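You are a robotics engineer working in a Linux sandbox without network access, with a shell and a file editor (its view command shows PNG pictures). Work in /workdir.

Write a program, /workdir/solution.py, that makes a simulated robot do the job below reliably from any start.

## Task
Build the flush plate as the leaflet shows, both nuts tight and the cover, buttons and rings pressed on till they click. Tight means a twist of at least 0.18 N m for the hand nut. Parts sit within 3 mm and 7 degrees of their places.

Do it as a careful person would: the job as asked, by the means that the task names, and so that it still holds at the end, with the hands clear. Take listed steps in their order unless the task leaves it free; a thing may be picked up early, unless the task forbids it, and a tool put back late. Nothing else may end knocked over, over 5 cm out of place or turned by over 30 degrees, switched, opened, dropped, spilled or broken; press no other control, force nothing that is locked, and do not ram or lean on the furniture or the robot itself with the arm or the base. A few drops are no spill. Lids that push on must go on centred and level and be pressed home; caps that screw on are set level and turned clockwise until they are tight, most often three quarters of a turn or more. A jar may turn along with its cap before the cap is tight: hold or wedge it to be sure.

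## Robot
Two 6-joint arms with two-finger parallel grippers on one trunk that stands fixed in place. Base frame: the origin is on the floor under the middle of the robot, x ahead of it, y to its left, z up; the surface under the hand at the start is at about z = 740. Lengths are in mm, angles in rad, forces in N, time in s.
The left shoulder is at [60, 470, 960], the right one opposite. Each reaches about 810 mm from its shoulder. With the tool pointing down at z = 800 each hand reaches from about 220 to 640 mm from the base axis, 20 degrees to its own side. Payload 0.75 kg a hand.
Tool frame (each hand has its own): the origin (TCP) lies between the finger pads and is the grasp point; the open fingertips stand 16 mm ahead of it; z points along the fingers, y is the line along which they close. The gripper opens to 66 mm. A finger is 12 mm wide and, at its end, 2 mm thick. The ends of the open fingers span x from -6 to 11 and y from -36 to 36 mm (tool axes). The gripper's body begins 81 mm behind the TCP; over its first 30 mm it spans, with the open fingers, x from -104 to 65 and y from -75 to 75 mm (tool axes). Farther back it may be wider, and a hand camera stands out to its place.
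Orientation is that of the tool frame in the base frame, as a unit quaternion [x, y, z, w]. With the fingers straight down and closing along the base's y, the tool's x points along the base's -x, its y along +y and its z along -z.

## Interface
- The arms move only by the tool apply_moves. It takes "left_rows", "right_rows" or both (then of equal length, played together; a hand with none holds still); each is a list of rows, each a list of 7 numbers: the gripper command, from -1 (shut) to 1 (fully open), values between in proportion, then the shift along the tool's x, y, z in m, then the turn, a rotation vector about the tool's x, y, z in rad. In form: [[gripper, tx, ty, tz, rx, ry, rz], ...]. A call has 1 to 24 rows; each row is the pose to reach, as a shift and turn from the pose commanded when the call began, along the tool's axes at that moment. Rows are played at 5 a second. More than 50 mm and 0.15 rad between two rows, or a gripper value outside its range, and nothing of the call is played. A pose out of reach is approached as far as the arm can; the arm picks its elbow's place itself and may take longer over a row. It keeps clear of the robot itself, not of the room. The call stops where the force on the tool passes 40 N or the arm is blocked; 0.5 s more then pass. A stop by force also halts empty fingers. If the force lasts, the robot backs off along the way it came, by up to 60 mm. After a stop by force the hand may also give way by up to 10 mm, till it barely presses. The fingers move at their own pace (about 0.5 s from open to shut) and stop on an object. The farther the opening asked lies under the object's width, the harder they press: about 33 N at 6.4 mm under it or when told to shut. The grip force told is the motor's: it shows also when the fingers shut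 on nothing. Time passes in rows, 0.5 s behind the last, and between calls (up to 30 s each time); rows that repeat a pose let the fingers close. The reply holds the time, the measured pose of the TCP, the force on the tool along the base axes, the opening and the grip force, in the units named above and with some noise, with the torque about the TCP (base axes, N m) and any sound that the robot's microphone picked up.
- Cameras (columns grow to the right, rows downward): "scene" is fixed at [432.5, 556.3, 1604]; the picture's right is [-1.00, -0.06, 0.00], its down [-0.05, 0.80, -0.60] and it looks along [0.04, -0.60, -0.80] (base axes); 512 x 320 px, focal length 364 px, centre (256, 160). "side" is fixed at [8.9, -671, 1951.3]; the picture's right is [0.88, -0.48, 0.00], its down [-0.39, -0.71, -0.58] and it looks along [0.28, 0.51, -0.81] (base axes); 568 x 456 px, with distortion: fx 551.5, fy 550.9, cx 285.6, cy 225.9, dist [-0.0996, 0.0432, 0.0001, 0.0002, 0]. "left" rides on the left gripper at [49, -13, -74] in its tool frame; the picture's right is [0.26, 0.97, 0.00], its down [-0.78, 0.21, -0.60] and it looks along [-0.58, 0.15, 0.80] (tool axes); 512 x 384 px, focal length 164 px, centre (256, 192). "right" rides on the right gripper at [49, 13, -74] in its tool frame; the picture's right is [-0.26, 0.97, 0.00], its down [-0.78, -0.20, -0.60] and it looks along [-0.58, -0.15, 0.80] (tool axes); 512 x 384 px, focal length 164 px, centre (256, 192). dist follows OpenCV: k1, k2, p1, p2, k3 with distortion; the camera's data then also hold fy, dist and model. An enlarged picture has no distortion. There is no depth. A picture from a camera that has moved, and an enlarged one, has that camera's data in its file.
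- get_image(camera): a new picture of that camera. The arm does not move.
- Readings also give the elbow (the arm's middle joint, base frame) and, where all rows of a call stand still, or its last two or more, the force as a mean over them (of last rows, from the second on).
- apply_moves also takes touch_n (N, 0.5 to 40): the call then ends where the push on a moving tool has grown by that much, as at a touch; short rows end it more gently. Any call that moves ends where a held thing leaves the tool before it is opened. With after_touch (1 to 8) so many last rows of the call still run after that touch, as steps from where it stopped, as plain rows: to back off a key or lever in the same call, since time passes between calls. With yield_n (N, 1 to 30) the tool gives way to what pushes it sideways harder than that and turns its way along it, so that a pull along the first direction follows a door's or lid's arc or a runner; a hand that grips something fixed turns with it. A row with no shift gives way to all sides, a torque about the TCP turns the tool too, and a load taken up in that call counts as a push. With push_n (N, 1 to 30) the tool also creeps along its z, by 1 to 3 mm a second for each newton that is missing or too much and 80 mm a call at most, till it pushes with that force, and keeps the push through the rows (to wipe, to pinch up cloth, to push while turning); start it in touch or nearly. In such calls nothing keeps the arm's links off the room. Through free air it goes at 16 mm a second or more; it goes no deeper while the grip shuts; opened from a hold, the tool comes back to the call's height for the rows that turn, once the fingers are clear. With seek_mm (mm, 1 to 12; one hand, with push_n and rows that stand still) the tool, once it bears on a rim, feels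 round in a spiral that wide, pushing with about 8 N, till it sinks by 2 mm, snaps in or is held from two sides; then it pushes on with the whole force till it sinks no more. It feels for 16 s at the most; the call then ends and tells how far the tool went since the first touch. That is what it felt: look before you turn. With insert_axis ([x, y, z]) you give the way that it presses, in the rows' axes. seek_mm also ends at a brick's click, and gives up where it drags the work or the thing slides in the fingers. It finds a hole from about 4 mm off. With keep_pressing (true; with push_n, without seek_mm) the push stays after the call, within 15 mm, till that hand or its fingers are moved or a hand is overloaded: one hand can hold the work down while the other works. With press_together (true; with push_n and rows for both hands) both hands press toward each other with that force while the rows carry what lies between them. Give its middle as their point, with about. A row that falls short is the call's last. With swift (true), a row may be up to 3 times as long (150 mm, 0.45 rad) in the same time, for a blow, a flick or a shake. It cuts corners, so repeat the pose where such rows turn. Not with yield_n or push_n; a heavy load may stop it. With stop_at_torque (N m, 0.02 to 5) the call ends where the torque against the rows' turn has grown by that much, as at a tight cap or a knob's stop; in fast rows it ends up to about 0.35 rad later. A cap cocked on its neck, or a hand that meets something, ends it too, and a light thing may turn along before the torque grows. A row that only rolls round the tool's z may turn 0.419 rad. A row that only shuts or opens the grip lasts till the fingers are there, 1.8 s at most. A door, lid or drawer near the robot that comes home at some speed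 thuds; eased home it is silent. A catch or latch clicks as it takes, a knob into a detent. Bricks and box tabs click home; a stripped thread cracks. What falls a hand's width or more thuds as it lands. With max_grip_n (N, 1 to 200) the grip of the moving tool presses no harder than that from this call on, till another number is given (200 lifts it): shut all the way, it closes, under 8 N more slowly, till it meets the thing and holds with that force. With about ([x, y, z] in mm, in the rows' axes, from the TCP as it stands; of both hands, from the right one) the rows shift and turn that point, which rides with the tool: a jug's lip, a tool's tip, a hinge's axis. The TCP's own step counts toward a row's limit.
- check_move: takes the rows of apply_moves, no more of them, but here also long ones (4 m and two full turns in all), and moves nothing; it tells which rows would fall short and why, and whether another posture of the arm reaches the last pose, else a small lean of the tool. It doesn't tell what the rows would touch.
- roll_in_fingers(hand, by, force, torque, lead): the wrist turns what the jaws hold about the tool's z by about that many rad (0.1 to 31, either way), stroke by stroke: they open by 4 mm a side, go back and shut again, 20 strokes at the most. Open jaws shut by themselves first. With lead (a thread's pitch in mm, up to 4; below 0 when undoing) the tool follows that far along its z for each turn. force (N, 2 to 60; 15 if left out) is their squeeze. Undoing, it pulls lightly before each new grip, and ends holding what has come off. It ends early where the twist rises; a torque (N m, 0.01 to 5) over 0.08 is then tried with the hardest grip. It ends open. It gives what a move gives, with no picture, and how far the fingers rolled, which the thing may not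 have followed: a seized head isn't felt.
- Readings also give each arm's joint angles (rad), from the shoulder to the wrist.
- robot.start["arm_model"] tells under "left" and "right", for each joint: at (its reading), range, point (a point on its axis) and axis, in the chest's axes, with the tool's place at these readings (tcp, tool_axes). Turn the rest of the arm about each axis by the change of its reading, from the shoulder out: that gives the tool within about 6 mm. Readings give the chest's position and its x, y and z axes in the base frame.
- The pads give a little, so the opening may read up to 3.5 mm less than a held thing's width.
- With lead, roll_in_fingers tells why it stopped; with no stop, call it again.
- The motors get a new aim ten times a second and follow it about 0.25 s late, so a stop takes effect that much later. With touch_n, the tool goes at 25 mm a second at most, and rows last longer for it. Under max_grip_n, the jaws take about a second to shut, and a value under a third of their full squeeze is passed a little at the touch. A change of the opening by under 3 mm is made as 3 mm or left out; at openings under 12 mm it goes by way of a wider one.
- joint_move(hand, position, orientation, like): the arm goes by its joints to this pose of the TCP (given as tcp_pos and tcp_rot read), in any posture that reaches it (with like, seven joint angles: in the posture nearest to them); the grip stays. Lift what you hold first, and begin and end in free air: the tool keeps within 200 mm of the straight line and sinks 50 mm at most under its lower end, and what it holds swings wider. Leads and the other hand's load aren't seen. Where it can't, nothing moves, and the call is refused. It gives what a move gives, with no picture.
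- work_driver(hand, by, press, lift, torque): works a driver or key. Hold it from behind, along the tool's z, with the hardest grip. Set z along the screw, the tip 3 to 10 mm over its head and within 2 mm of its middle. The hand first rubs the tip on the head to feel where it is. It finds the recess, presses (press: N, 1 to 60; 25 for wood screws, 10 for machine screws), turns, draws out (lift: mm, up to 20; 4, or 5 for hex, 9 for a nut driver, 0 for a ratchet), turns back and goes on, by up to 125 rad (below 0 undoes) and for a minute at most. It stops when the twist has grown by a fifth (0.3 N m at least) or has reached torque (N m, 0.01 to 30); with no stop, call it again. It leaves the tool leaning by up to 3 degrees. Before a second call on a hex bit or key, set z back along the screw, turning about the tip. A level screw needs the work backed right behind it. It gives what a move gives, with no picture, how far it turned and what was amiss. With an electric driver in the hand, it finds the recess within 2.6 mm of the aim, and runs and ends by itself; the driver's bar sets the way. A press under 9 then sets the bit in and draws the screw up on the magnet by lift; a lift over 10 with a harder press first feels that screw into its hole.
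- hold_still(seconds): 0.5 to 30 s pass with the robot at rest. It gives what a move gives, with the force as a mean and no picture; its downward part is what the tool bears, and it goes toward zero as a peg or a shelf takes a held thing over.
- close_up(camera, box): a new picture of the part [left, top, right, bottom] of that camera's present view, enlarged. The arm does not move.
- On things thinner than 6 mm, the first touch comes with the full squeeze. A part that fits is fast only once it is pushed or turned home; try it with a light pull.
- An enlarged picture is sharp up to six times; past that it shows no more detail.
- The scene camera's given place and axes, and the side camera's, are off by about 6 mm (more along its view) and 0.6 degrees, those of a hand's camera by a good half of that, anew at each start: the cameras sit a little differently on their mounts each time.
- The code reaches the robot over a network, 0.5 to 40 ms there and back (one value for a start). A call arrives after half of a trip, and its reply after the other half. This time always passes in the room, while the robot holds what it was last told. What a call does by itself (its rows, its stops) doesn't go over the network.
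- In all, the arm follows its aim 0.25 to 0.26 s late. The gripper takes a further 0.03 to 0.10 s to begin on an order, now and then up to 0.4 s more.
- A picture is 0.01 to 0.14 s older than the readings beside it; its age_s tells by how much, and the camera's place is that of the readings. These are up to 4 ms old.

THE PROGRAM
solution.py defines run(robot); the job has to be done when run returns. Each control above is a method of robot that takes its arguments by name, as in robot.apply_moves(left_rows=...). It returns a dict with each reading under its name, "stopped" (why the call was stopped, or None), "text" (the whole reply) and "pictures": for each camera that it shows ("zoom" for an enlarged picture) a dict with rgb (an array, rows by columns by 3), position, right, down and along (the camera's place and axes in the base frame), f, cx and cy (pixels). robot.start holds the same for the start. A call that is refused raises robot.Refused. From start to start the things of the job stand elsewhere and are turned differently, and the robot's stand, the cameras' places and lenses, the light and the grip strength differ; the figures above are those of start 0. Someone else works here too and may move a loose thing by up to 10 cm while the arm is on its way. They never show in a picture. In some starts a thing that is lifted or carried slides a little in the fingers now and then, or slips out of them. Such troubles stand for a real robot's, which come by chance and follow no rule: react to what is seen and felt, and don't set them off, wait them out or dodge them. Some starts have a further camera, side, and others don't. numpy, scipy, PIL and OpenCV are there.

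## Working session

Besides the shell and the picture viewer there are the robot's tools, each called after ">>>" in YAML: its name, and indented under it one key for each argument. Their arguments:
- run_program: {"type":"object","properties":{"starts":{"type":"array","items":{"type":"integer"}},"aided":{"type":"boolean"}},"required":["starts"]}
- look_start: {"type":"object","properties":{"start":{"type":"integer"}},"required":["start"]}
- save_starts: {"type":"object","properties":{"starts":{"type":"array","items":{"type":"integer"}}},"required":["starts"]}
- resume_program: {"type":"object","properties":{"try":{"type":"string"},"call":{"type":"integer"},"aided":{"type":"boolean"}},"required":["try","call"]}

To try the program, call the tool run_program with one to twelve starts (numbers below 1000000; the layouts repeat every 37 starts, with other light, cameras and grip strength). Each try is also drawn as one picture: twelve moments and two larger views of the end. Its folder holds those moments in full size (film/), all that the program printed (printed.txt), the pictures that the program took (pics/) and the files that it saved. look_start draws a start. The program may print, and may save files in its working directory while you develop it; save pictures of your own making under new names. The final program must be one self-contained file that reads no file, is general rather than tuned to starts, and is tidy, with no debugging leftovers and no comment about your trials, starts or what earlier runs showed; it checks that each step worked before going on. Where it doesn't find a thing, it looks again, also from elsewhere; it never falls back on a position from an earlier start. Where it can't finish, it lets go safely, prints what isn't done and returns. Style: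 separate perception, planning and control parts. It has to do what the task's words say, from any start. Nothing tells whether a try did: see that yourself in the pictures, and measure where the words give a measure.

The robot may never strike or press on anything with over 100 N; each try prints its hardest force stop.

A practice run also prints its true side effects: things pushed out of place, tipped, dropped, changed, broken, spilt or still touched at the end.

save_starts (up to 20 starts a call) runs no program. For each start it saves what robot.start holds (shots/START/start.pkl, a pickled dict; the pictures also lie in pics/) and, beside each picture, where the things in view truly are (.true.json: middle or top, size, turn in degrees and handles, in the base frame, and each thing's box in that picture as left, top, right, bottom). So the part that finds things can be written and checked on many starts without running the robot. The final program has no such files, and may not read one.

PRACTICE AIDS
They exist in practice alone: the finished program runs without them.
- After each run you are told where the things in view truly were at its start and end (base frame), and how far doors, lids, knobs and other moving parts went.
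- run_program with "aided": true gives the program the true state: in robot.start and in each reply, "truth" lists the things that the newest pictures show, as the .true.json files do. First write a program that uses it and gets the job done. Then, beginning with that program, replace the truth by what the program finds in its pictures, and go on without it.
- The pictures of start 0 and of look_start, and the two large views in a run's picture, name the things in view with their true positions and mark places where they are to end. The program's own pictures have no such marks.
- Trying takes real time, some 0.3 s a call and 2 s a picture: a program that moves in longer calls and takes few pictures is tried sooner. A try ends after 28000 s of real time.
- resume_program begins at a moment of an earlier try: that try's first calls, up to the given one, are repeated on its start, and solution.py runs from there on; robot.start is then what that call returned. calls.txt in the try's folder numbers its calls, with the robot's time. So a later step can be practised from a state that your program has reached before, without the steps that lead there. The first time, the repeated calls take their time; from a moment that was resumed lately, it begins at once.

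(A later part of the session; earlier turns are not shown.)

```bash
cd /workdir; sed -n 330,615p solution.py
```

```text
def rod_shape():
    return Shape().lathe([(0, 0), (5, 0), (6, 1), (6, 33), (5, 34), (0, 34)]).tube(0, 6, 0, 34)


def spring_shape():
    """The tube whose outline is nearest to that of the coils."""
    bore, radius, bottom, top = 7.45, 8.65, 0.75, 13.25
    profile = [(bore, 7), (bore, bottom), (radius, bottom), (radius, top), (bore, top), (bore, 7)]
    return Shape().lathe(profile, crease=0).tube(bore, radius, bottom, top)


def nut_shape():
    shape = Shape().lathe([(0, 0), (8, 0), (8, 6), (13.3, 6), (14.05, 6.8), (14.05, 16), (13.1, 17), (4.4, 17),
                           (3.4, 16), (3.4, 0)])
    return shape.tube(3.4, 14, 6, 17).tube(3.4, 8, 0, 6)


def button_shape(radius):
    edge = radius + 0.15
    shape = Shape().lathe([(0, 0), (10, 0), (10, 10), (edge - 1.3, 10), (edge, 11.3), (edge, 22.5),
                           (edge - 1.55, 24), (0, 24)])
    return shape.tube(0, radius, 10, 24).tube(0, 10, 0, 10)


def ring_shape(radius):
    bore, spigot = radius - 5.8, radius - 3
    shape = Shape().lathe([(bore, 5), (bore, 0.7), (bore + 0.7, 0), (spigot, 0), (spigot, 5), (radius - 0.7, 5),
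                           (radius, 5.6), (radius, 10.15), (radius - 0.8, 11), (bore + 0.8, 11), (bore, 10.15),
                           (bore, 5)])
    return shape.tube(bore, radius, 5, 11).tube(bore, spigot, 0, 5)


PINCH = np.array([2.6, 0, 10])  # the middle of the pads' ends, in the tool frame
TIP = np.array([7.6, 0, 16])  # the edge of the fingertips that is lowest when the tool leans


def finger_corners(gap, side):
    """Corners of a finger's cross-sections, from its tip to its root, in the tool frame."""
    sections = [(16, -2.4, 7.6, -0.1, 1.7), (-24, -16.6, 15.5, 3.95, 20), (-48, -25, 27, 5, 36), (-85, -30, 27, 5, 36)]
    return np.array([[(x, side * (gap / 2 + y), z) for x, y in ((x1, y0), (x1, y1), (x0, y1), (x0, y0))]
                     for z, x0, x1, y0, y1 in sections])


def fingers_shape(gap):
    shape = Shape()
    for side in (-1, 1):
        corners = finger_corners(gap, side)
        tip, base = corners[:2]
        faces = np.cross(np.roll(tip, -1, 0) - tip, base - tip)
        faces *= np.sign(((tip - corners[:2].mean((0, 1))) * faces).sum(1))[:, None]
        for k in range(4):
            shape.line(tip[k], tip[(k + 1) % 4], faces[k], Z, 0.5).line(tip[k], base[k], faces[k - 1], faces[k], 0.5)
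        shape.hull(corners[:2].reshape(-1, 3)).hull(corners[1:].reshape(-1, 3))
    return shape


def box_points(low, high, spacing):
    """Points on the faces of a box, at most a spacing apart."""
    axes = [np.linspace(a, b, int((b - a) / spacing) + 2) for a, b in zip(low, high)]
    points = np.stack(np.meshgrid(*axes), -1).reshape(-1, 3)
    return points[(np.isclose(points, low) | np.isclose(points, high)).any(1)]


# Boxes round the gripper's body, its camera, its bracket and the wrist, and how finely to sample each.
HAND_BOXES = [((-32, -77, -100), (32, 77, -66), 12), ((30, -30, -105), (66, 30, -70), 12),
              ((-116, -24, -140), (-40, 24, -92), 16), ((-40, -36, -235), (36, 36, -100), 24)]
HAND_POINTS = np.vstack([box_points(*box) for box in HAND_BOXES])


def hand_shape():
    shape = Shape()
    for low, high, _ in HAND_BOXES:
        shape.box(low, high)
    return shape


def tool_points(gap):
    """Points on the hand and on its fingers, in the tool frame."""
    points = [HAND_POINTS]
    for side in (-1, 1):
        corners = finger_corners(gap, side)
        for lower, upper, rings in zip(corners, corners[1:3], (10, 4)):
            for along in np.arange(rings) / rings:
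                ring = lower + (upper - lower) * along
                points += [ring + (np.roll(ring, 1, 0) - ring) * k / 3 for k in range(3)]
    return np.vstack(points)


# Colours as logarithms relative to the board's wood: brightness, red over green and blue over green,
# and how far each may stray.
WHITE, BLACK = ((0.4, -0.17, 0.3), (0.35, 0.1, 0.13)), ((-0.95, -0.2, 0.32), (0.4, 0.13, 0.16))
RED, BLUE = ((-0.6, 0.8, 0.12), (0.7, 0.35, 0.25)), ((-0.45, -0.45, 0.8), (0.7, 0.22, 0.24))
STEEL, GOLD = ((-0.1, -0.13, 0.26), (0.55, 0.1, 0.13)), ((-0.1, 0, -0.2), (0.6, 0.15, 0.35))


class Kind:
    """What is known of a kind of part.

    `pinches` are the places where it can be taken: x, y, the heading along the pads, the width
    between them and a cost. The fingertips reach down to the height `tips` on it. `spins` are the
    turns about its axis that leave it alike. `topples` are the tilts, in degrees, at which it can
    lie when it does not stand; then it is taken at the height `waist` along its axis."""

    def __init__(self, shape, colour, radius, height, tips, waist=None, topples=(), pinches=None, spins=None,
                 reversible=False):
        self.shape, self.radius, self.height, self.tips, self.waist = shape, radius, height, tips, waist
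        self.colour, self.topples, self.reversible = np.array(colour), np.radians(topples), reversible
        self.round = pinches is None
        self.pinches = pinches or [(0, 0, 0, 2 * radius, 0)]
        self.spins = spins or np.arange(24) * np.pi / 12
        self.middle = Z * height / 2
        points = np.random.default_rng(0).uniform(-1, 1, (8000, 3)) * (radius, radius, height / 2) + self.middle
        depths = shape.distance(points)
        self.core = points[depths < depths.min() / 3][:32]

    def grounded(self, yaw, tilt, hinge=Y):
        """Its pose when it touches level ground, with its middle over the origin."""
        rotation = turn(Z * yaw) @ turn(hinge * tilt)
        return frame((*-(rotation @ self.middle)[:2], -(self.shape.edges[:, :3] @ rotation[2]).min()), rotation)

    def attitudes(self, toppled):
        """The poses in which it can rest on level ground."""
        if toppled:
            return [self.grounded(k * np.pi / 6, tilt) for tilt in self.topples for k in range(12 if tilt < 3 else 1)]
        return [self.grounded(yaw, 0) for yaw in np.arange(0, 2 * np.pi / len(self.spins) - 0.01, np.pi / 12)]

    def readings(self, pose):
        """The poses that a part can be taken to have: one that lies may have either end for its top."""
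        flipped = pose @ frame(Z * self.height, turn(Y * np.pi))
        return [one for one in ([pose, flipped] if self.reversible else [pose]) if one is pose or tilt_of(one) < 2]


def both_ways(pinches):
    return [(x, y, heading + back, width, cost) for x, y, heading, width, cost in pinches for back in (0, np.pi)]


BRACE = Kind(brace_shape(), BLACK, 66, 10, 1.5, spins=[0, np.pi], pinches=both_ways(
    [(-x, 0, 0, 26, x / 60) for x in (32, 44)] + [(0, y, np.pi / 2, 32, y / 60) for y in (29, 42, 55)]))
COVER = Kind(cover_shape(), WHITE, 118, 37, 25, spins=[0], pinches=both_ways(
    [(0, -3, 0, 37, 0), (0, -80.5, 0, 36, 1.5), (0, 83.5, 0, 30, 1.5),
     (-43, -PITCH, np.pi / 2, 45, 2), (-46, PITCH, np.pi / 2, 39, 2)]))
NUT = Kind(nut_shape(), WHITE, 13.6, 17, 5, 11.5, (45, 65, 90, 180))
RED_ROD, BLUE_ROD = [Kind(rod_shape(), colour, 6, 34, 17, 23, (90,), reversible=True) for colour in (RED, BLUE)]
SPRING = Kind(spring_shape(), STEEL, 9, 14, 2.5, 7, (90,), reversible=True)
BUTTONS = [Kind(button_shape(radius), WHITE, radius, 24, 16, 17, (45, 90, 180)) for radius in (23, 17)]
RINGS = [Kind(ring_shape(radius), GOLD, radius, 11, 4.5, 7, (18, 180)) for radius in (29.6, 23.65)]
(LARGE_BUTTON, SMALL_BUTTON), (LARGE_RING, SMALL_RING) = BUTTONS, RINGS


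class Part(Body):
    """A part: where it is believed to be, and where it belongs.

    On its way down it first meets what takes it at the height `entry`, and comes to rest at the
    height `rest`, give or take its `leeway`, until it is screwed or pressed home."""

    def __init__(self, name, kind, place, entry, rest, home):
        super().__init__(kind.shape)
        self.name, self.kind, self.seat, self.entry, self.rest = name, kind, level(*place, home), entry, rest
        self.leeway = 1.6 if kind in RINGS else 3.0
        self.pose, self.seated, self.secured, self.tries = None, False, False, 0
        self.last_seen, self.sought_at = None, []

    def lose(self):
        self.pose, self.seated, self.last_seen, self.sought_at = None, False, self.pose, []

    @property
    def in_place(self):
        """Whether it lies on what takes it, about as far down as it goes by itself."""
        return self.pose is not None and self.lines_up(self.pose, self.rest + self.leeway, self.leeway / 20)

    def round_button(self, pose):
        """Whether it is a ring that has its button in it at this pose, though it may have missed its hole."""
        return self.kind in RINGS and self.lines_up(pose, self.entry - 4, 0.3, 6)

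    def lines_up(self, pose, height, tilt, shift=3.0):
        """Whether a pose is in line with its place, within this height, tilt and shift."""
        turned = 0 if self.kind.round else np.abs(wrap(yaw_of(pose) - np.array(self.kind.spins))).min()
        return (norm(pose[:2, 3] - self.seat[:2, 3]) < shift and self.seat[2, 3] - 3 < pose[2, 3] < height
                and tilt_of(pose) < tilt and turned < 0.06)

    @property
    def proud(self):
        """How far it stands above its home."""
        return self.pose[2, 3] - self.seat[2, 3]

    def at(self, height):
        return raised(self.seat, height - self.seat[2, 3])

    def corners(self, pose=None):
        reach = self.kind.radius * (1 if self.kind.round else 0.8)
        return put(self.pose if pose is None else pose,
                   [(x, y, z) for x in (-reach, reach) for y in (-reach, reach) for z in (0, self.kind.height)])


def parts_list():
    """The parts in the leaflet's order."""
    middle, red, blue = (0, 0), (0, PITCH), (0, -PITCH)
    return [Part('cross brace', BRACE, middle, STUD_TOP, 8, 8),
            Part('far hand nut', NUT, (PITCH, 0), STUD_TOP, 24, 18),
            Part('near hand nut', NUT, (-PITCH, 0), STUD_TOP, 24, 18),
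            Part('red push rod', RED_ROD, red, SOCKET_TOP, 8, 8),
            Part('blue push rod', BLUE_ROD, blue, SOCKET_TOP, 8, 8),
            Part('spring on the red rod', SPRING, red, 42, 18, 18),
            Part('spring on the blue rod', SPRING, blue, 42, 18, 18),
            Part('cover plate', COVER, middle, POST_TOP, 10, 9),
            Part('large flush button', LARGE_BUTTON, red, 42, 33, 32),
            Part('small flush button', SMALL_BUTTON, blue, 42, 33, 32),
            Part('large trim ring', LARGE_RING, red, 56, 42, 41),
            Part('small trim ring', SMALL_RING, blue, 56, 42, 41)]


class Linkage:
    """Closed-form kinematics of one arm, in the base frame.

    The joints are: waist, shoulder, elbow, forearm roll, wrist pitch and hand roll. All are zero
    with the arm stretched out level along x; the pitches count downward."""

    TOOL = np.array([[0.0, 0, 1], [0, 1, 0], [-1, 0, 0]])

    def __init__(self, model, chest):
        self.used = [k for k, (low, high) in enumerate(model['range']) if high > low]
        points, tcp = np.array(model['point']) + chest, np.array(model['tcp']) + chest
        self.shoulder = points[1]
        self.upper = norm(points[3] - points[1])
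        self.fore = norm(points[5] - points[3])
        self.hand = norm(tcp - points[5])
        q = self.inverse(frame(tcp, np.transpose(model['tool_axes'])))
        self.sign = np.sign((self.chain(q)[2] * np.array(model['axis'])[self.used]).sum(1))
        self.zero = q - self.sign * np.array(model['at'])[self.used]
        self.low, self.high = np.sort(self.sign * np.array(model['range'])[self.used].T + self.zero, axis=0)
        self.low[2] = 0.12  # the elbow stays bent upward

    def chain(self, q):
        """The tool's pose, and a point on and the direction of each joint's axis."""
        rotation, point, points, axes = np.eye(3), self.shoulder, [], []
        for angle, axis, length in zip(q, (Z, Y, Y, X, Y, X), (0, self.upper, self.fore, 0, self.hand, 0)):
            points.append(point)
            axes.append(rotation @ axis)
            rotation = rotation @ turn(axis * angle)
            point = point + rotation[:, 0] * length
        return frame(point, rotation @ self.TOOL), np.array(points), np.array(axes)

    def forward(self, q):
        return self.chain(q)[0]

    def jacobian(self, q, point=None):
        """Step of the tool, about a point that rides with it, per turn of each joint."""
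        pose, points, axes = self.chain(q)
        point = pose[:3, 3] if point is None else point
        return np.vstack([np.cross(axes, point - points).T, axes.T])

    def stretch(self, pose):
        """Distance from the shoulder to the wrist."""
        return norm(pose[..., :3, 3] - pose[..., :3, 2] * self.hand - self.shoulder, axis=-1)

    def overhang(self, q):
        """Level distance from the shoulder to the wrist."""
        return self.upper * np.cos(q[1]) + self.fore * np.cos(q[1] + q[2])

    def inverse(self, pose):
        x, y, z = pose[:3, 3] - pose[:3, 2] * self.hand - self.shoulder
        cosine = (x * x + y * y + z * z - self.upper ** 2 - self.fore ** 2) / (2 * self.upper * self.fore)
        waist, elbow = np.arctan2(y, x), np.arccos(np.clip(cosine, -1, 0.999))
        shoulder = -np.arctan2(z, np.hypot(x, y)) - np.arctan2(self.fore * np.sin(elbow),
                                                               self.upper + self.fore * np.cos(elbow))
        r = (turn(Z * waist) @ turn(Y * (shoulder + elbow))).T @ pose[:3, :3] @ self.TOOL.T
        return np.array([waist, shoulder, elbow, np.arctan2(r[1, 0], -r[2, 0]),
                         np.arccos(np.clip(r[0, 0], -1, 1)), np.arctan2(r[0, 1], r[0, 2])])

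    def fuse(self, pose, angles):
        """Joint angles that agree best with a reading of the tool's pose and of the joints."""
        q = self.sign * np.array(angles)[self.used] + self.zero
        weight = np.r_[[1 / 0.06] * 3, [1 / 0.0006] * 3]
        rows = np.vstack([self.jacobian(q) * weight[:, None], np.eye(6) / 0.0008])
        misfit = np.r_[step_between(self.forward(q), pose) * weight, np.zeros(6)]
        return q + np.linalg.lstsq(rows, misfit, rcond=None)[0]


def pointing(heading, tilt):
    """Tool orientation: the fingers close level and lean toward the heading by the tilt."""
    return turn(Z * heading) @ turn(-Y * tilt) @ np.diag([-1.0, 1, -1])


# ======================================================================================
# Perception
```

```bash
cd /workdir; cat src/f_arm.py src/d_tell.py
```

```text
# ======================================================================================
# Control
# ======================================================================================

class Trouble(Exception):
    """A step did not work, but may work when it is tried again."""


class Lost(Exception):
    """The job cannot be finished."""


class Arm:
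    """One arm with its hand and camera. Poses are true poses of the tool in the work frame."""

    STEP = np.array([0.5, 0.5, 0.8, 1.2, 1.2, 1.5]) / 1000  # the least turn that is worth an order
    STIFFNESS = np.array([43, 265, 227, 78, 37, 10.4]) * 1000  # N mm per rad
    OPEN = 66.0

    def __init__(self, robot, side):
        self.robot, self.side, start = robot, side, robot.start
        model, chest = start['arm_model'][side], np.round(np.array(start['chest position']) / 5) * 5
        self.link = Linkage(model, chest)
        tool = self.link.forward(self.link.inverse(frame(model['tcp'] + chest, np.transpose(model['tool_axes']))))
        self.blank = Picture(start['pictures'][side])
        self.told_mount = inv(tool) @ self.blank.told
        self.clicked, self.wood, self.opening = False, None, self.OPEN
        self._read(start)
        self._guess_aim(1)
        self.calibration, self.load, self.hold, self.parked = None, None, None, False

    def _read(self, reply):
        side = self.side
        told = frame(reply[side + '_tcp_pos'], Rotation.from_quat(reply[side + '_tcp_rot']).as_matrix())
        self.angles = [float(angle) for angle in reply[side + '_joint angles']]
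        self.q = self.link.fuse(told, self.angles)
        self.force, self.gap = np.array(reply[side + '_force']), reply[side + '_finger_gap']
        self.stopped, self.fell_short = reply.get('stopped'), any('out of reach' in key for key in reply)
        self.clicked |= 'snap' in (reply.get('heard') or '')

    def _guess_aim(self, borne):
        """Takes the arm to be ordered to where it stands, with a share of its weight borne by the motors."""
        self.order, self.slack = self.q - borne * self.sag(self.q), (1 - borne) * self.sag(self.q)
        self.aim, self.aim_known = self.link.forward(self.order), False

    @property
    def pose(self):
        return self.calibration.tool(self.q)

    def sag(self, q):
        """How far each joint gives under the arm's weight."""
        return np.array([0, 0.043 * self.link.overhang(q), 7.6, 0, 1, 0]) / 1000

    def play(self, q):
        """How far each joint's order leads before it moves."""
        return np.array([2, 3.2 + 0.0246 * self.link.overhang(q), 3.5, 2, 1.5, 2.5]) / 1000

    def fix_aim(self):
        """Rows count from the pose last ordered, which the start and a stop leave unknown. This orders
        the arm outright to where it stands, in free air."""
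        self._guess_aim(1)
        with suppress(self.robot.Refused):
            self._read(self.robot.joint_move(hand=self.side, position=self.aim[:3, 3].tolist(), like=self.angles,
                                             orientation=Rotation.from_matrix(self.aim[:3, :3]).as_quat().tolist()))
            self.aim_known = not self.stopped

    def send(self, orders, **options):
        """Plays joint orders, a row each or more. Tells whether they ran to their end."""
        orders = np.clip(orders, self.link.low + 0.01, self.link.high - 0.01)
        poses, last, grip = [], self.aim, min(1, 2 * self.opening / self.OPEN - 1)
        for order in orders:
            step = step_between(last, self.link.forward(order))
            count = int(max(norm(step[:3]) / 48, norm(step[3:]) / 0.145)) + 1
            poses += [nudged(last, step * (k + 1) / count) for k in range(count)]
            last = poses[-1]
        for first in range(0, len(poses), 24):
            steps = [inv(self.aim) @ pose for pose in poses[first:first + 24]]
            rows = [[float(v) for v in (grip, *step[:3, 3] / 1000, *turn_of(step[:3, :3]))] for step in steps]
            self._read(self.robot.apply_moves(**{self.side + '_rows': rows}, **options))
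            self.aim, self.order = poses[first + len(rows) - 1], orders[-1]
            if self.stopped:
                self._guess_aim(0.6)
                return False
        return True

    def follow(self, postures, rest=0, opening=None, afresh=True, push=0.0, **options):
        """Goes through joint postures, and takes up each joint's play where it turns round.

        With an opening, the fingers move first. With a push, they press down on what they hold.
        Unless it starts afresh, the orders keep what they lead the joints by."""
        start, first, play, orders = self.q, self.order + self.sag(self.q), self.play(self.q), []
        if afresh:
            self.slack = np.clip(first - start, -play, play)
            first = start + self.slack
        if opening is not None:
            self.opening, orders = opening, [self.order]
        at, order, slack = start, first + self.lean(-push * Z, PINCH), self.slack
        for posture in postures:
            moves = np.abs(posture - at) > self.STEP
            taut = np.where(moves, np.sign(posture - at) * self.play(posture), slack)
            order = order + moves * (posture - at) + taut - slack
            at, slack = np.where(moves, posture, at), taut
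            orders.append(order - self.sag(at))
        if not self.send(orders + orders[-1:] * rest, **options):
            return False
        felt = np.clip(self.slack + (self.order + self.sag(at) - first) - (self.q - start), -play, play)
        self.slack = np.where(np.abs(at - start) > 0.015, slack, felt)
        return True

    def postures(self, goals, pace):
        """Postures along straight lines through the goals, about `pace` mm apart."""
        last, postures = self.pose, []
        for goal in goals:
            step = step_between(last, goal)
            count = int(max(norm(step[:3]), 300 * norm(step[3:])) / pace) + 1
            postures += [self.calibration.joints(nudged(last, step * (k + 1) / count), 1) for k in range(count)]
            last = goal
        return postures

    def go(self, *goals, pace=28, **options):
        return self.follow(self.postures(goals, pace), **options)

    def set_gap(self, opening, **options):
        self.opening = min(opening, self.OPEN)
        self.send([self.order] * 3, **options)

    def miss(self, goal, point=np.zeros(3)):
        """How far a point of the tool is above its goal, and the step that it would still be off
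        if the shoulder alone, the least precise joint, took it to that height."""
        pose = self.pose
        at, error = put(pose, point), np.r_[put(goal, point) - put(pose, point), step_between(pose, goal)[3:]]
        arc = self.jacobian(at)[:, 1]
        return -error[2], error - arc * error[2] / arc[2]

    def jacobian(self, at):
        base = self.calibration.base
        true = self.q + self.calibration.values[4:10]
        return np.kron(np.eye(2), base[:3, :3]) @ self.link.jacobian(true, put(inv(base), at))

    def trim(self, goal, point, drop=0.0, gain=0.8, onward=0.0):
        """Corrects part of what the tool is off its goal, and lowers it along the shoulder's arc.
        The other joints also make up for a goal that sinks onward."""
        error, jacobian = self.miss(goal, point)[1], self.jacobian(put(self.pose, point))
        posture = self.calibration.joints(goal, 1)
        if self.fell_short or norm(error[:3]) > 30 or ((posture < self.link.low) | (posture > self.link.high)).any():
            raise Trouble('the %s arm cannot reach its goal' % self.side)
        ahead = self.miss(raised(goal, -onward), point)[1] - error
        error[3:] -= np.clip(error[3:], (-0.008, -0.008, 0), (0.008, 0.008, 0))
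        change = np.linalg.solve(jacobian, gain * error + ahead)
        change[1] -= drop / jacobian[2, 1]
        if drop >= 0 and -0.012 < change[1] < 0:
            change[1] = 0
        return self.follow([self.q + change / 2, self.q + change], afresh=False)

    def lean(self, force, point):
        """What the orders must lead by for a point of the tool to exert a force."""
        return force @ self.jacobian(put(self.pose, point))[:3] / self.STIFFNESS

    def bear(self, postures, push, point, drag=0.0):
        """Goes through postures while a point of the tool pushes down, and perhaps drags sideways."""
        self.slack = self.play(self.q) * (0, 1, 0, 0, 0, 0)
        lead = self.slack - self.sag(self.q) + self.lean(drag - np.outer(push, Z), point)
        return self.send(list(np.array(postures) + lead))

    def ease(self):
        """Takes off any push, and stays where it is."""
        self.bear([self.q] * 2, 0, PINCH)

    def rub(self, goal, point, width):
        """Slides a point of the tool in a spiral round its goal, under a light push."""
        jacobian = self.jacobian(put(goal, point))
        across = unit(jacobian[:3, 0])  # the waist is soft, so friction takes more of this way
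        rows, offsets = 18, []
        for k in range(rows):
            radius = width * min(1, (k + 2) / (rows - 4))
            offsets.append(np.cross(across, Z) * radius * np.cos(k) + across * (radius + 2.5) * np.sin(k))
        middle = self.calibration.joints(goal)
        return self.bear([middle + np.linalg.solve(jacobian, np.r_[offset, 0, 0, 0])
                          for offset in [0 * Z, *offsets, 0 * Z, 0 * Z]], 3, point)

    def snap(self, around=None):
        """A picture of the hand camera, or an enlarged one that holds the given points."""
        if around is None:
            return self._placed(self.robot.get_image(camera=self.side)['pictures'][self.side])
        wide = self.blank
        wide.pose = self.calibration.camera(self.q)
        pixels = np.clip(wide.project(around)[0], 0, wide.size)
        half = wide.size / 2 * np.clip(((np.ptp(pixels, axis=0) + 12) / wide.size).max(), 1 / 6, 0.9)
        middle = np.clip((pixels.min(0) + pixels.max(0)) / 2, half, wide.size - half)
        return self._placed(self._enlarged(middle - half, middle + half))

    def mosaic(self):
        """The camera's whole view, put together from its enlarged quarters at one exposure."""
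        whole, half = self.snap().rgb, self.blank.size // 2
        tiles = {(i, j): self._enlarged(half * (i, j), half * (i + 1, j + 1)) for i in (0, 1) for j in (0, 1)}
        for (i, j), tile in tiles.items():
            quarter = whole[j * half[1]:(j + 1) * half[1], i * half[0]:(i + 1) * half[0]]
            tiles[i, j] = dict(tile, rgb=tile['rgb'] * (quarter.mean((0, 1)) / tile['rgb'].mean((0, 1))))
        return self._placed(dict(tiles[0, 0], rgb=np.vstack([np.hstack([tiles[i, j]['rgb'] for i in (0, 1)])
                                                             for j in (0, 1)])))

    def _enlarged(self, low, high):
        return self.robot.close_up(camera=self.side, box=[int(round(v)) for v in (*low, *high)])['pictures']['zoom']

    def _placed(self, data):
        picture = Picture(data)
        self.q = self.link.inverse(picture.told @ inv(self.told_mount))
        picture.pose = self.calibration.camera(self.q)
        return picture


SEARCHED = np.array([[-175.0, -460.0], [215.0, 440.0]])
SURE, DOUBTFUL = 0.42, 0.25  # evidence for a part


def tilt_trust(kind):
    """How far a part's outline is to be believed about its tilt: a spring's coils slant by themselves."""
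    return 0.05 if kind is SPRING else 1.0


def spots_to_check(part, *finds):
    """Where to look more closely for a part: where it was last, then the best of each list of
    finds in turn, first those that have not been looked at yet."""
    def apart(spot, others):
        return all(norm(spot - other) > 25 for other in others)

    ranked = [(rank, put(pose, part.kind.middle)) for found in finds
              for rank, (evidence, pose) in enumerate(found) if evidence > 0.6 * DOUBTFUL]
    spots = [] if part.last_seen is None else [np.r_[part.last_seen[:2, 3], 20]]
    for _, spot in sorted(ranked, key=lambda one: (not apart(one[1], part.sought_at), one[0])):
        if apart(spot, spots):
            spots.append(spot)
    return spots[:4]


class Scene:
    """What is believed about the work place, and how the hands' pictures keep it up to date."""

    def __init__(self):
        self.plate, self.board, self.leaflet = Body(plate_shape()), Body(board_shape()), Body(leaflet_shape())
        self.furniture = [Body(fixtures_shape()), Body(room_shape())]
        self.parts = parts_list()

    @property
    def fixed(self):
        return [self.plate, self.board, self.leaflet]

    @property
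    def lying(self):
        """The parts that are known to lie somewhere, built in or loose."""
        return [part for part in self.parts if part.pose is not None]

    def things(self, but=None):
        return self.fixed + [part for part in self.lying if part is not but]

    def obstacles(self, but=None):
        return self.things(but) + self.furniture

    @staticmethod
    def hand(arm):
        """The fingers of a hand and what they hold."""
        bodies = [Body(fingers_shape(arm.gap), arm.pose)]
        return bodies + [Body(arm.load.shape, arm.pose @ arm.hold)] if arm.load else bodies

    def locate(self, arm, pictures, close=False):
        """Finds the camera in the work frame; from close by, by the assembly alone."""
        if not close and len(arm.calibration.sights) < 3:
            self.locate(arm, pictures, close=True)
        marks = [self.plate] + [part for part in self.lying if part.seated and part.kind is not SPRING]
        marks += [] if close else [self.board, self.leaflet]
        others, camera = [body for body in self.things() if body not in marks], pictures[-1].pose
        cov = arm.calibration.camera_cov(arm.q) * 1.5 + spread(0.5, 0.001)
        vague = np.trace(cov[:3, :3]) > 10 ** 2
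        match, jumped = None, False
        for attempt in range(8 if vague else 3):
            wider = attempt > (3 if vague else 0)
            doubt = cov + wider * Calibration.JUMP
            trial = Match(pictures, marks, doubt, camera[:3, 3], self.hand(arm), others, attempt)
            if match is None or trial.share > match.share + 0.06 * wider:
                match, jumped = trial, wider
            if match.share > 0.55 and attempt >= 2 * vague:
                break
        if match.share > (0.5 if vague or jumped else 0.3):
            arm.calibration.learn(arm.q, inv(match.moved(np.eye(4))) @ camera, match.information, jumped)
        for picture in pictures:
            picture.pose = arm.calibration.camera(arm.q)

    def locate_by_load(self, arm, pictures):
        """Finds a hand by its load, in the other hand's pictures."""
        (fingers, load), camera = self.hand(arm), arm.calibration.camera(arm.q)
        screens = self.things() + [fingers, Body(hand_shape(), arm.pose)]
        match = Match(pictures, [load], spread(3, 0.015), camera[:3, 3], screens)
        if match.share > 0.4:
            arm.calibration.learn(arm.q, match.moved(camera), match.information)

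    def match_part(self, pictures, part, shift, tilt):
        """Matches a part that lies as believed, give or take these shifts and tilts."""
        tilt *= tilt_trust(part.kind)
        cov = spread(shift, (tilt, tilt, 0.05 if tilt_of(part.pose) > 0.05 else 0 if part.kind.round else 0.03))
        return Match(pictures, [part], cov, put(part.pose, part.kind.middle), self.things(part))

    def match_load(self, arm, pictures, slide):
        """Matches what a hand holds. It can slide along the pads and pivot between them, and may
        have done so by much more than expected."""
        fingers, load = self.hand(arm)
        axes, best = np.kron(np.eye(2), fingers.pose[:3, :3]), None
        for picture in pictures:
            picture.screens = [fingers]
        for attempt, width in enumerate((slide, 3, 3, 7, 7)):
            cov = axes @ spread((width, 0.4, width), (0.012, 0.03 * width * tilt_trust(arm.load.kind), 0.012)) @ axes.T
            match = Match(pictures, [load], cov, put(fingers.pose, PINCH), self.things(), seed=attempt)
            if best is None or match.share > best.share + 0.04:
                best = match
            if best.share > 0.65:
                break
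        return best

    def prepare(self, arm, picture):
        """Readies a picture for searching: notes where the hand was, and the board's colour."""
        picture.screens = self.hand(arm)
        points = grid(BOARD[0], (100, BOARD[1, 1]), 8).reshape(-1, 2) @ np.eye(2, 3)
        points = points[picture.shows(points, self.things(self.board))]
        if len(points) > 40:
            colours = picture.colours(points[None])[0]
            warmth = colours[:, 0] - colours[:, 2]
            arm.wood = np.median(colours[warmth >= np.median(warmth)], axis=0)
        picture.wood = arm.wood
        return picture

    def evidence(self, pictures, kind, pose, bodies):
        """How surely pictures show a part near a pose (0 to 1, or None if none shows that place),
        and its best pose."""
        middle = put(pose, kind.middle)
        near = sorted((p for p in pictures if p.shows(put(pose, kind.core), bodies).mean() > 0.5),
                      key=lambda p: norm(p.pose[:3, 3] - middle) / p.focal)[:3]
        if not near:
            return None, pose
        if kind.round:
            covs = [spread(2, 0.2) if tilt_of(pose) > 0.05 else spread((2, 2, 1), (0.01, 0.01, 0))]
        else:
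            covs = [spread(5, (tilt, tilt, 0.1)) for tilt in (0.03, 0.15, 0.25)]
        match = None
        for cov in covs:
            trial = Match(near, [Body(kind.shape, pose)], cov, middle, bodies)
            match = trial if match is None or trial.share > match.share + 0.08 else match
            if match.share > 0.6:
                break
        core = put(match.moved(pose), kind.core)
        colours = [p.likeness(core[None, shown], kind.colour) for p in near if (shown := p.shows(core, bodies)).any()]
        return match.share * min(1, 0.2 + 1.6 * np.mean(colours or [0])), match.moved(pose)

    def restfulness(self, kind, pose):
        """How far it is to be believed (0 to 1) that a part rests in a pose, neither afloat nor sunk in."""
        if (clearance(put(pose, kind.core), self.things()) < -1).mean() > 0.3:
            return 0.0
        gap = clearance(put(pose, kind.shape.edges[:, :3]), self.obstacles()).min()
        return 1 - 0.3 * np.clip(abs(gap) - (1.5 if kind.round else 4), 0, 1.5)

    def review(self, pictures, reach=np.inf):
        """Forgets the places of those loose parts that pictures from near by do not show there."""
        for part in self.lying:
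            near = [p for p in pictures if norm(p.pose[:3, 3] - part.pose[:3, 3]) < reach
                    and p.shows(put(part.pose, part.kind.core), self.things(part)).all()]
            if near and not part.seated and self.evidence(near, part.kind, part.pose, self.things(part))[0] < DOUBTFUL:
                part.lose()

    def resting_places(self, kind, region, spacing, heaped):
        """Points of a region on which a part may lie: on the wide flat tops, or also on other things."""
        cells = grid(*region, spacing).reshape(-1, 2)
        fitted = [part for part in self.lying if part.seated]
        cells = cells[relief(cells, self.furniture[1:] + [self.leaflet]) < 0]
        tops = relief(cells, [self.plate, self.board, *self.furniture, *fitted])
        floors = np.where(((cells > BOARD[0] - 2) & (cells < BOARD[1] + 2)).all(1), 0, COUNTER)
        floors = np.where((np.abs(cells) < PLATE_HALF).all(1), PLATE_TOP, floors)
        for cover in (part for part in self.lying if part.kind is COVER):
            on_it = (np.abs(put(inv(cover.pose), cells @ np.eye(2, 3))[:, :2]) < COVER_HALF).all(1)
            floors = np.where(on_it, cover.pose[2, 3] + COVER.height, floors)
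        places = [np.c_[cells, floors + (8 if kind is BRACE else 0)]]
        if heaped:
            high = np.flatnonzero(tops > floors + 3)
            near = cKDTree(cells[high]).query(cells)[0] < kind.radius if len(high) else []
            places += [np.c_[cells, floors + height][near] for height in (-8, 6, 12, 18, 24, 30)]
        places = np.vstack(places)
        for part in (part for part in self.lying if not part.seated):
            local = put(inv(part.pose), places + kind.middle)
            away = norm(local[:, :2], axis=1) - part.kind.radius if part.kind.round else part.shape.distance(local)
            places = places[away >= 0]
        return places

    def search(self, pictures, kind, toppled=False, region=SEARCHED, heaped=False):
        """The likeliest poses of a part, other than those of the known ones, each after its evidence."""
        bodies, spacing = self.things(), 2.5 if kind.round else 6.0
        places = self.resting_places(kind, region, spacing, heaped)
        middles = places + kind.middle
        shown = np.array([p.shows(middles, bodies) * (p.focal / norm(middles - p.pose[:3, 3], axis=1)).clip(0, 1.5) ** 2
                          for p in pictures])
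        attitudes = kind.attitudes(toppled)
        scores = np.array([scan_for(kind, attitude, places, spacing, pictures, shown) for attitude in attitudes])
        found, least = [], 0.5 * scores.max(initial=0)
        while len(found) < (8 if toppled else 4) and scores.max(initial=0) > least:
            k, n = np.unravel_index(scores.argmax(), scores.shape)
            evidence, pose = self.evidence(pictures, kind, shifted(attitudes[k], places[n]), bodies)
            found.append(((evidence or 0) * self.restfulness(kind, pose), pose))
            alike = [np.trace(other[:3, :3].T @ attitudes[k][:3, :3]) > 2.6 for other in attitudes]
            scores[np.ix_(alike, norm(places - places[n], axis=1) < 0.5 * kind.radius + 6)] = 0
        return sorted(found, key=lambda one: -one[0])
```

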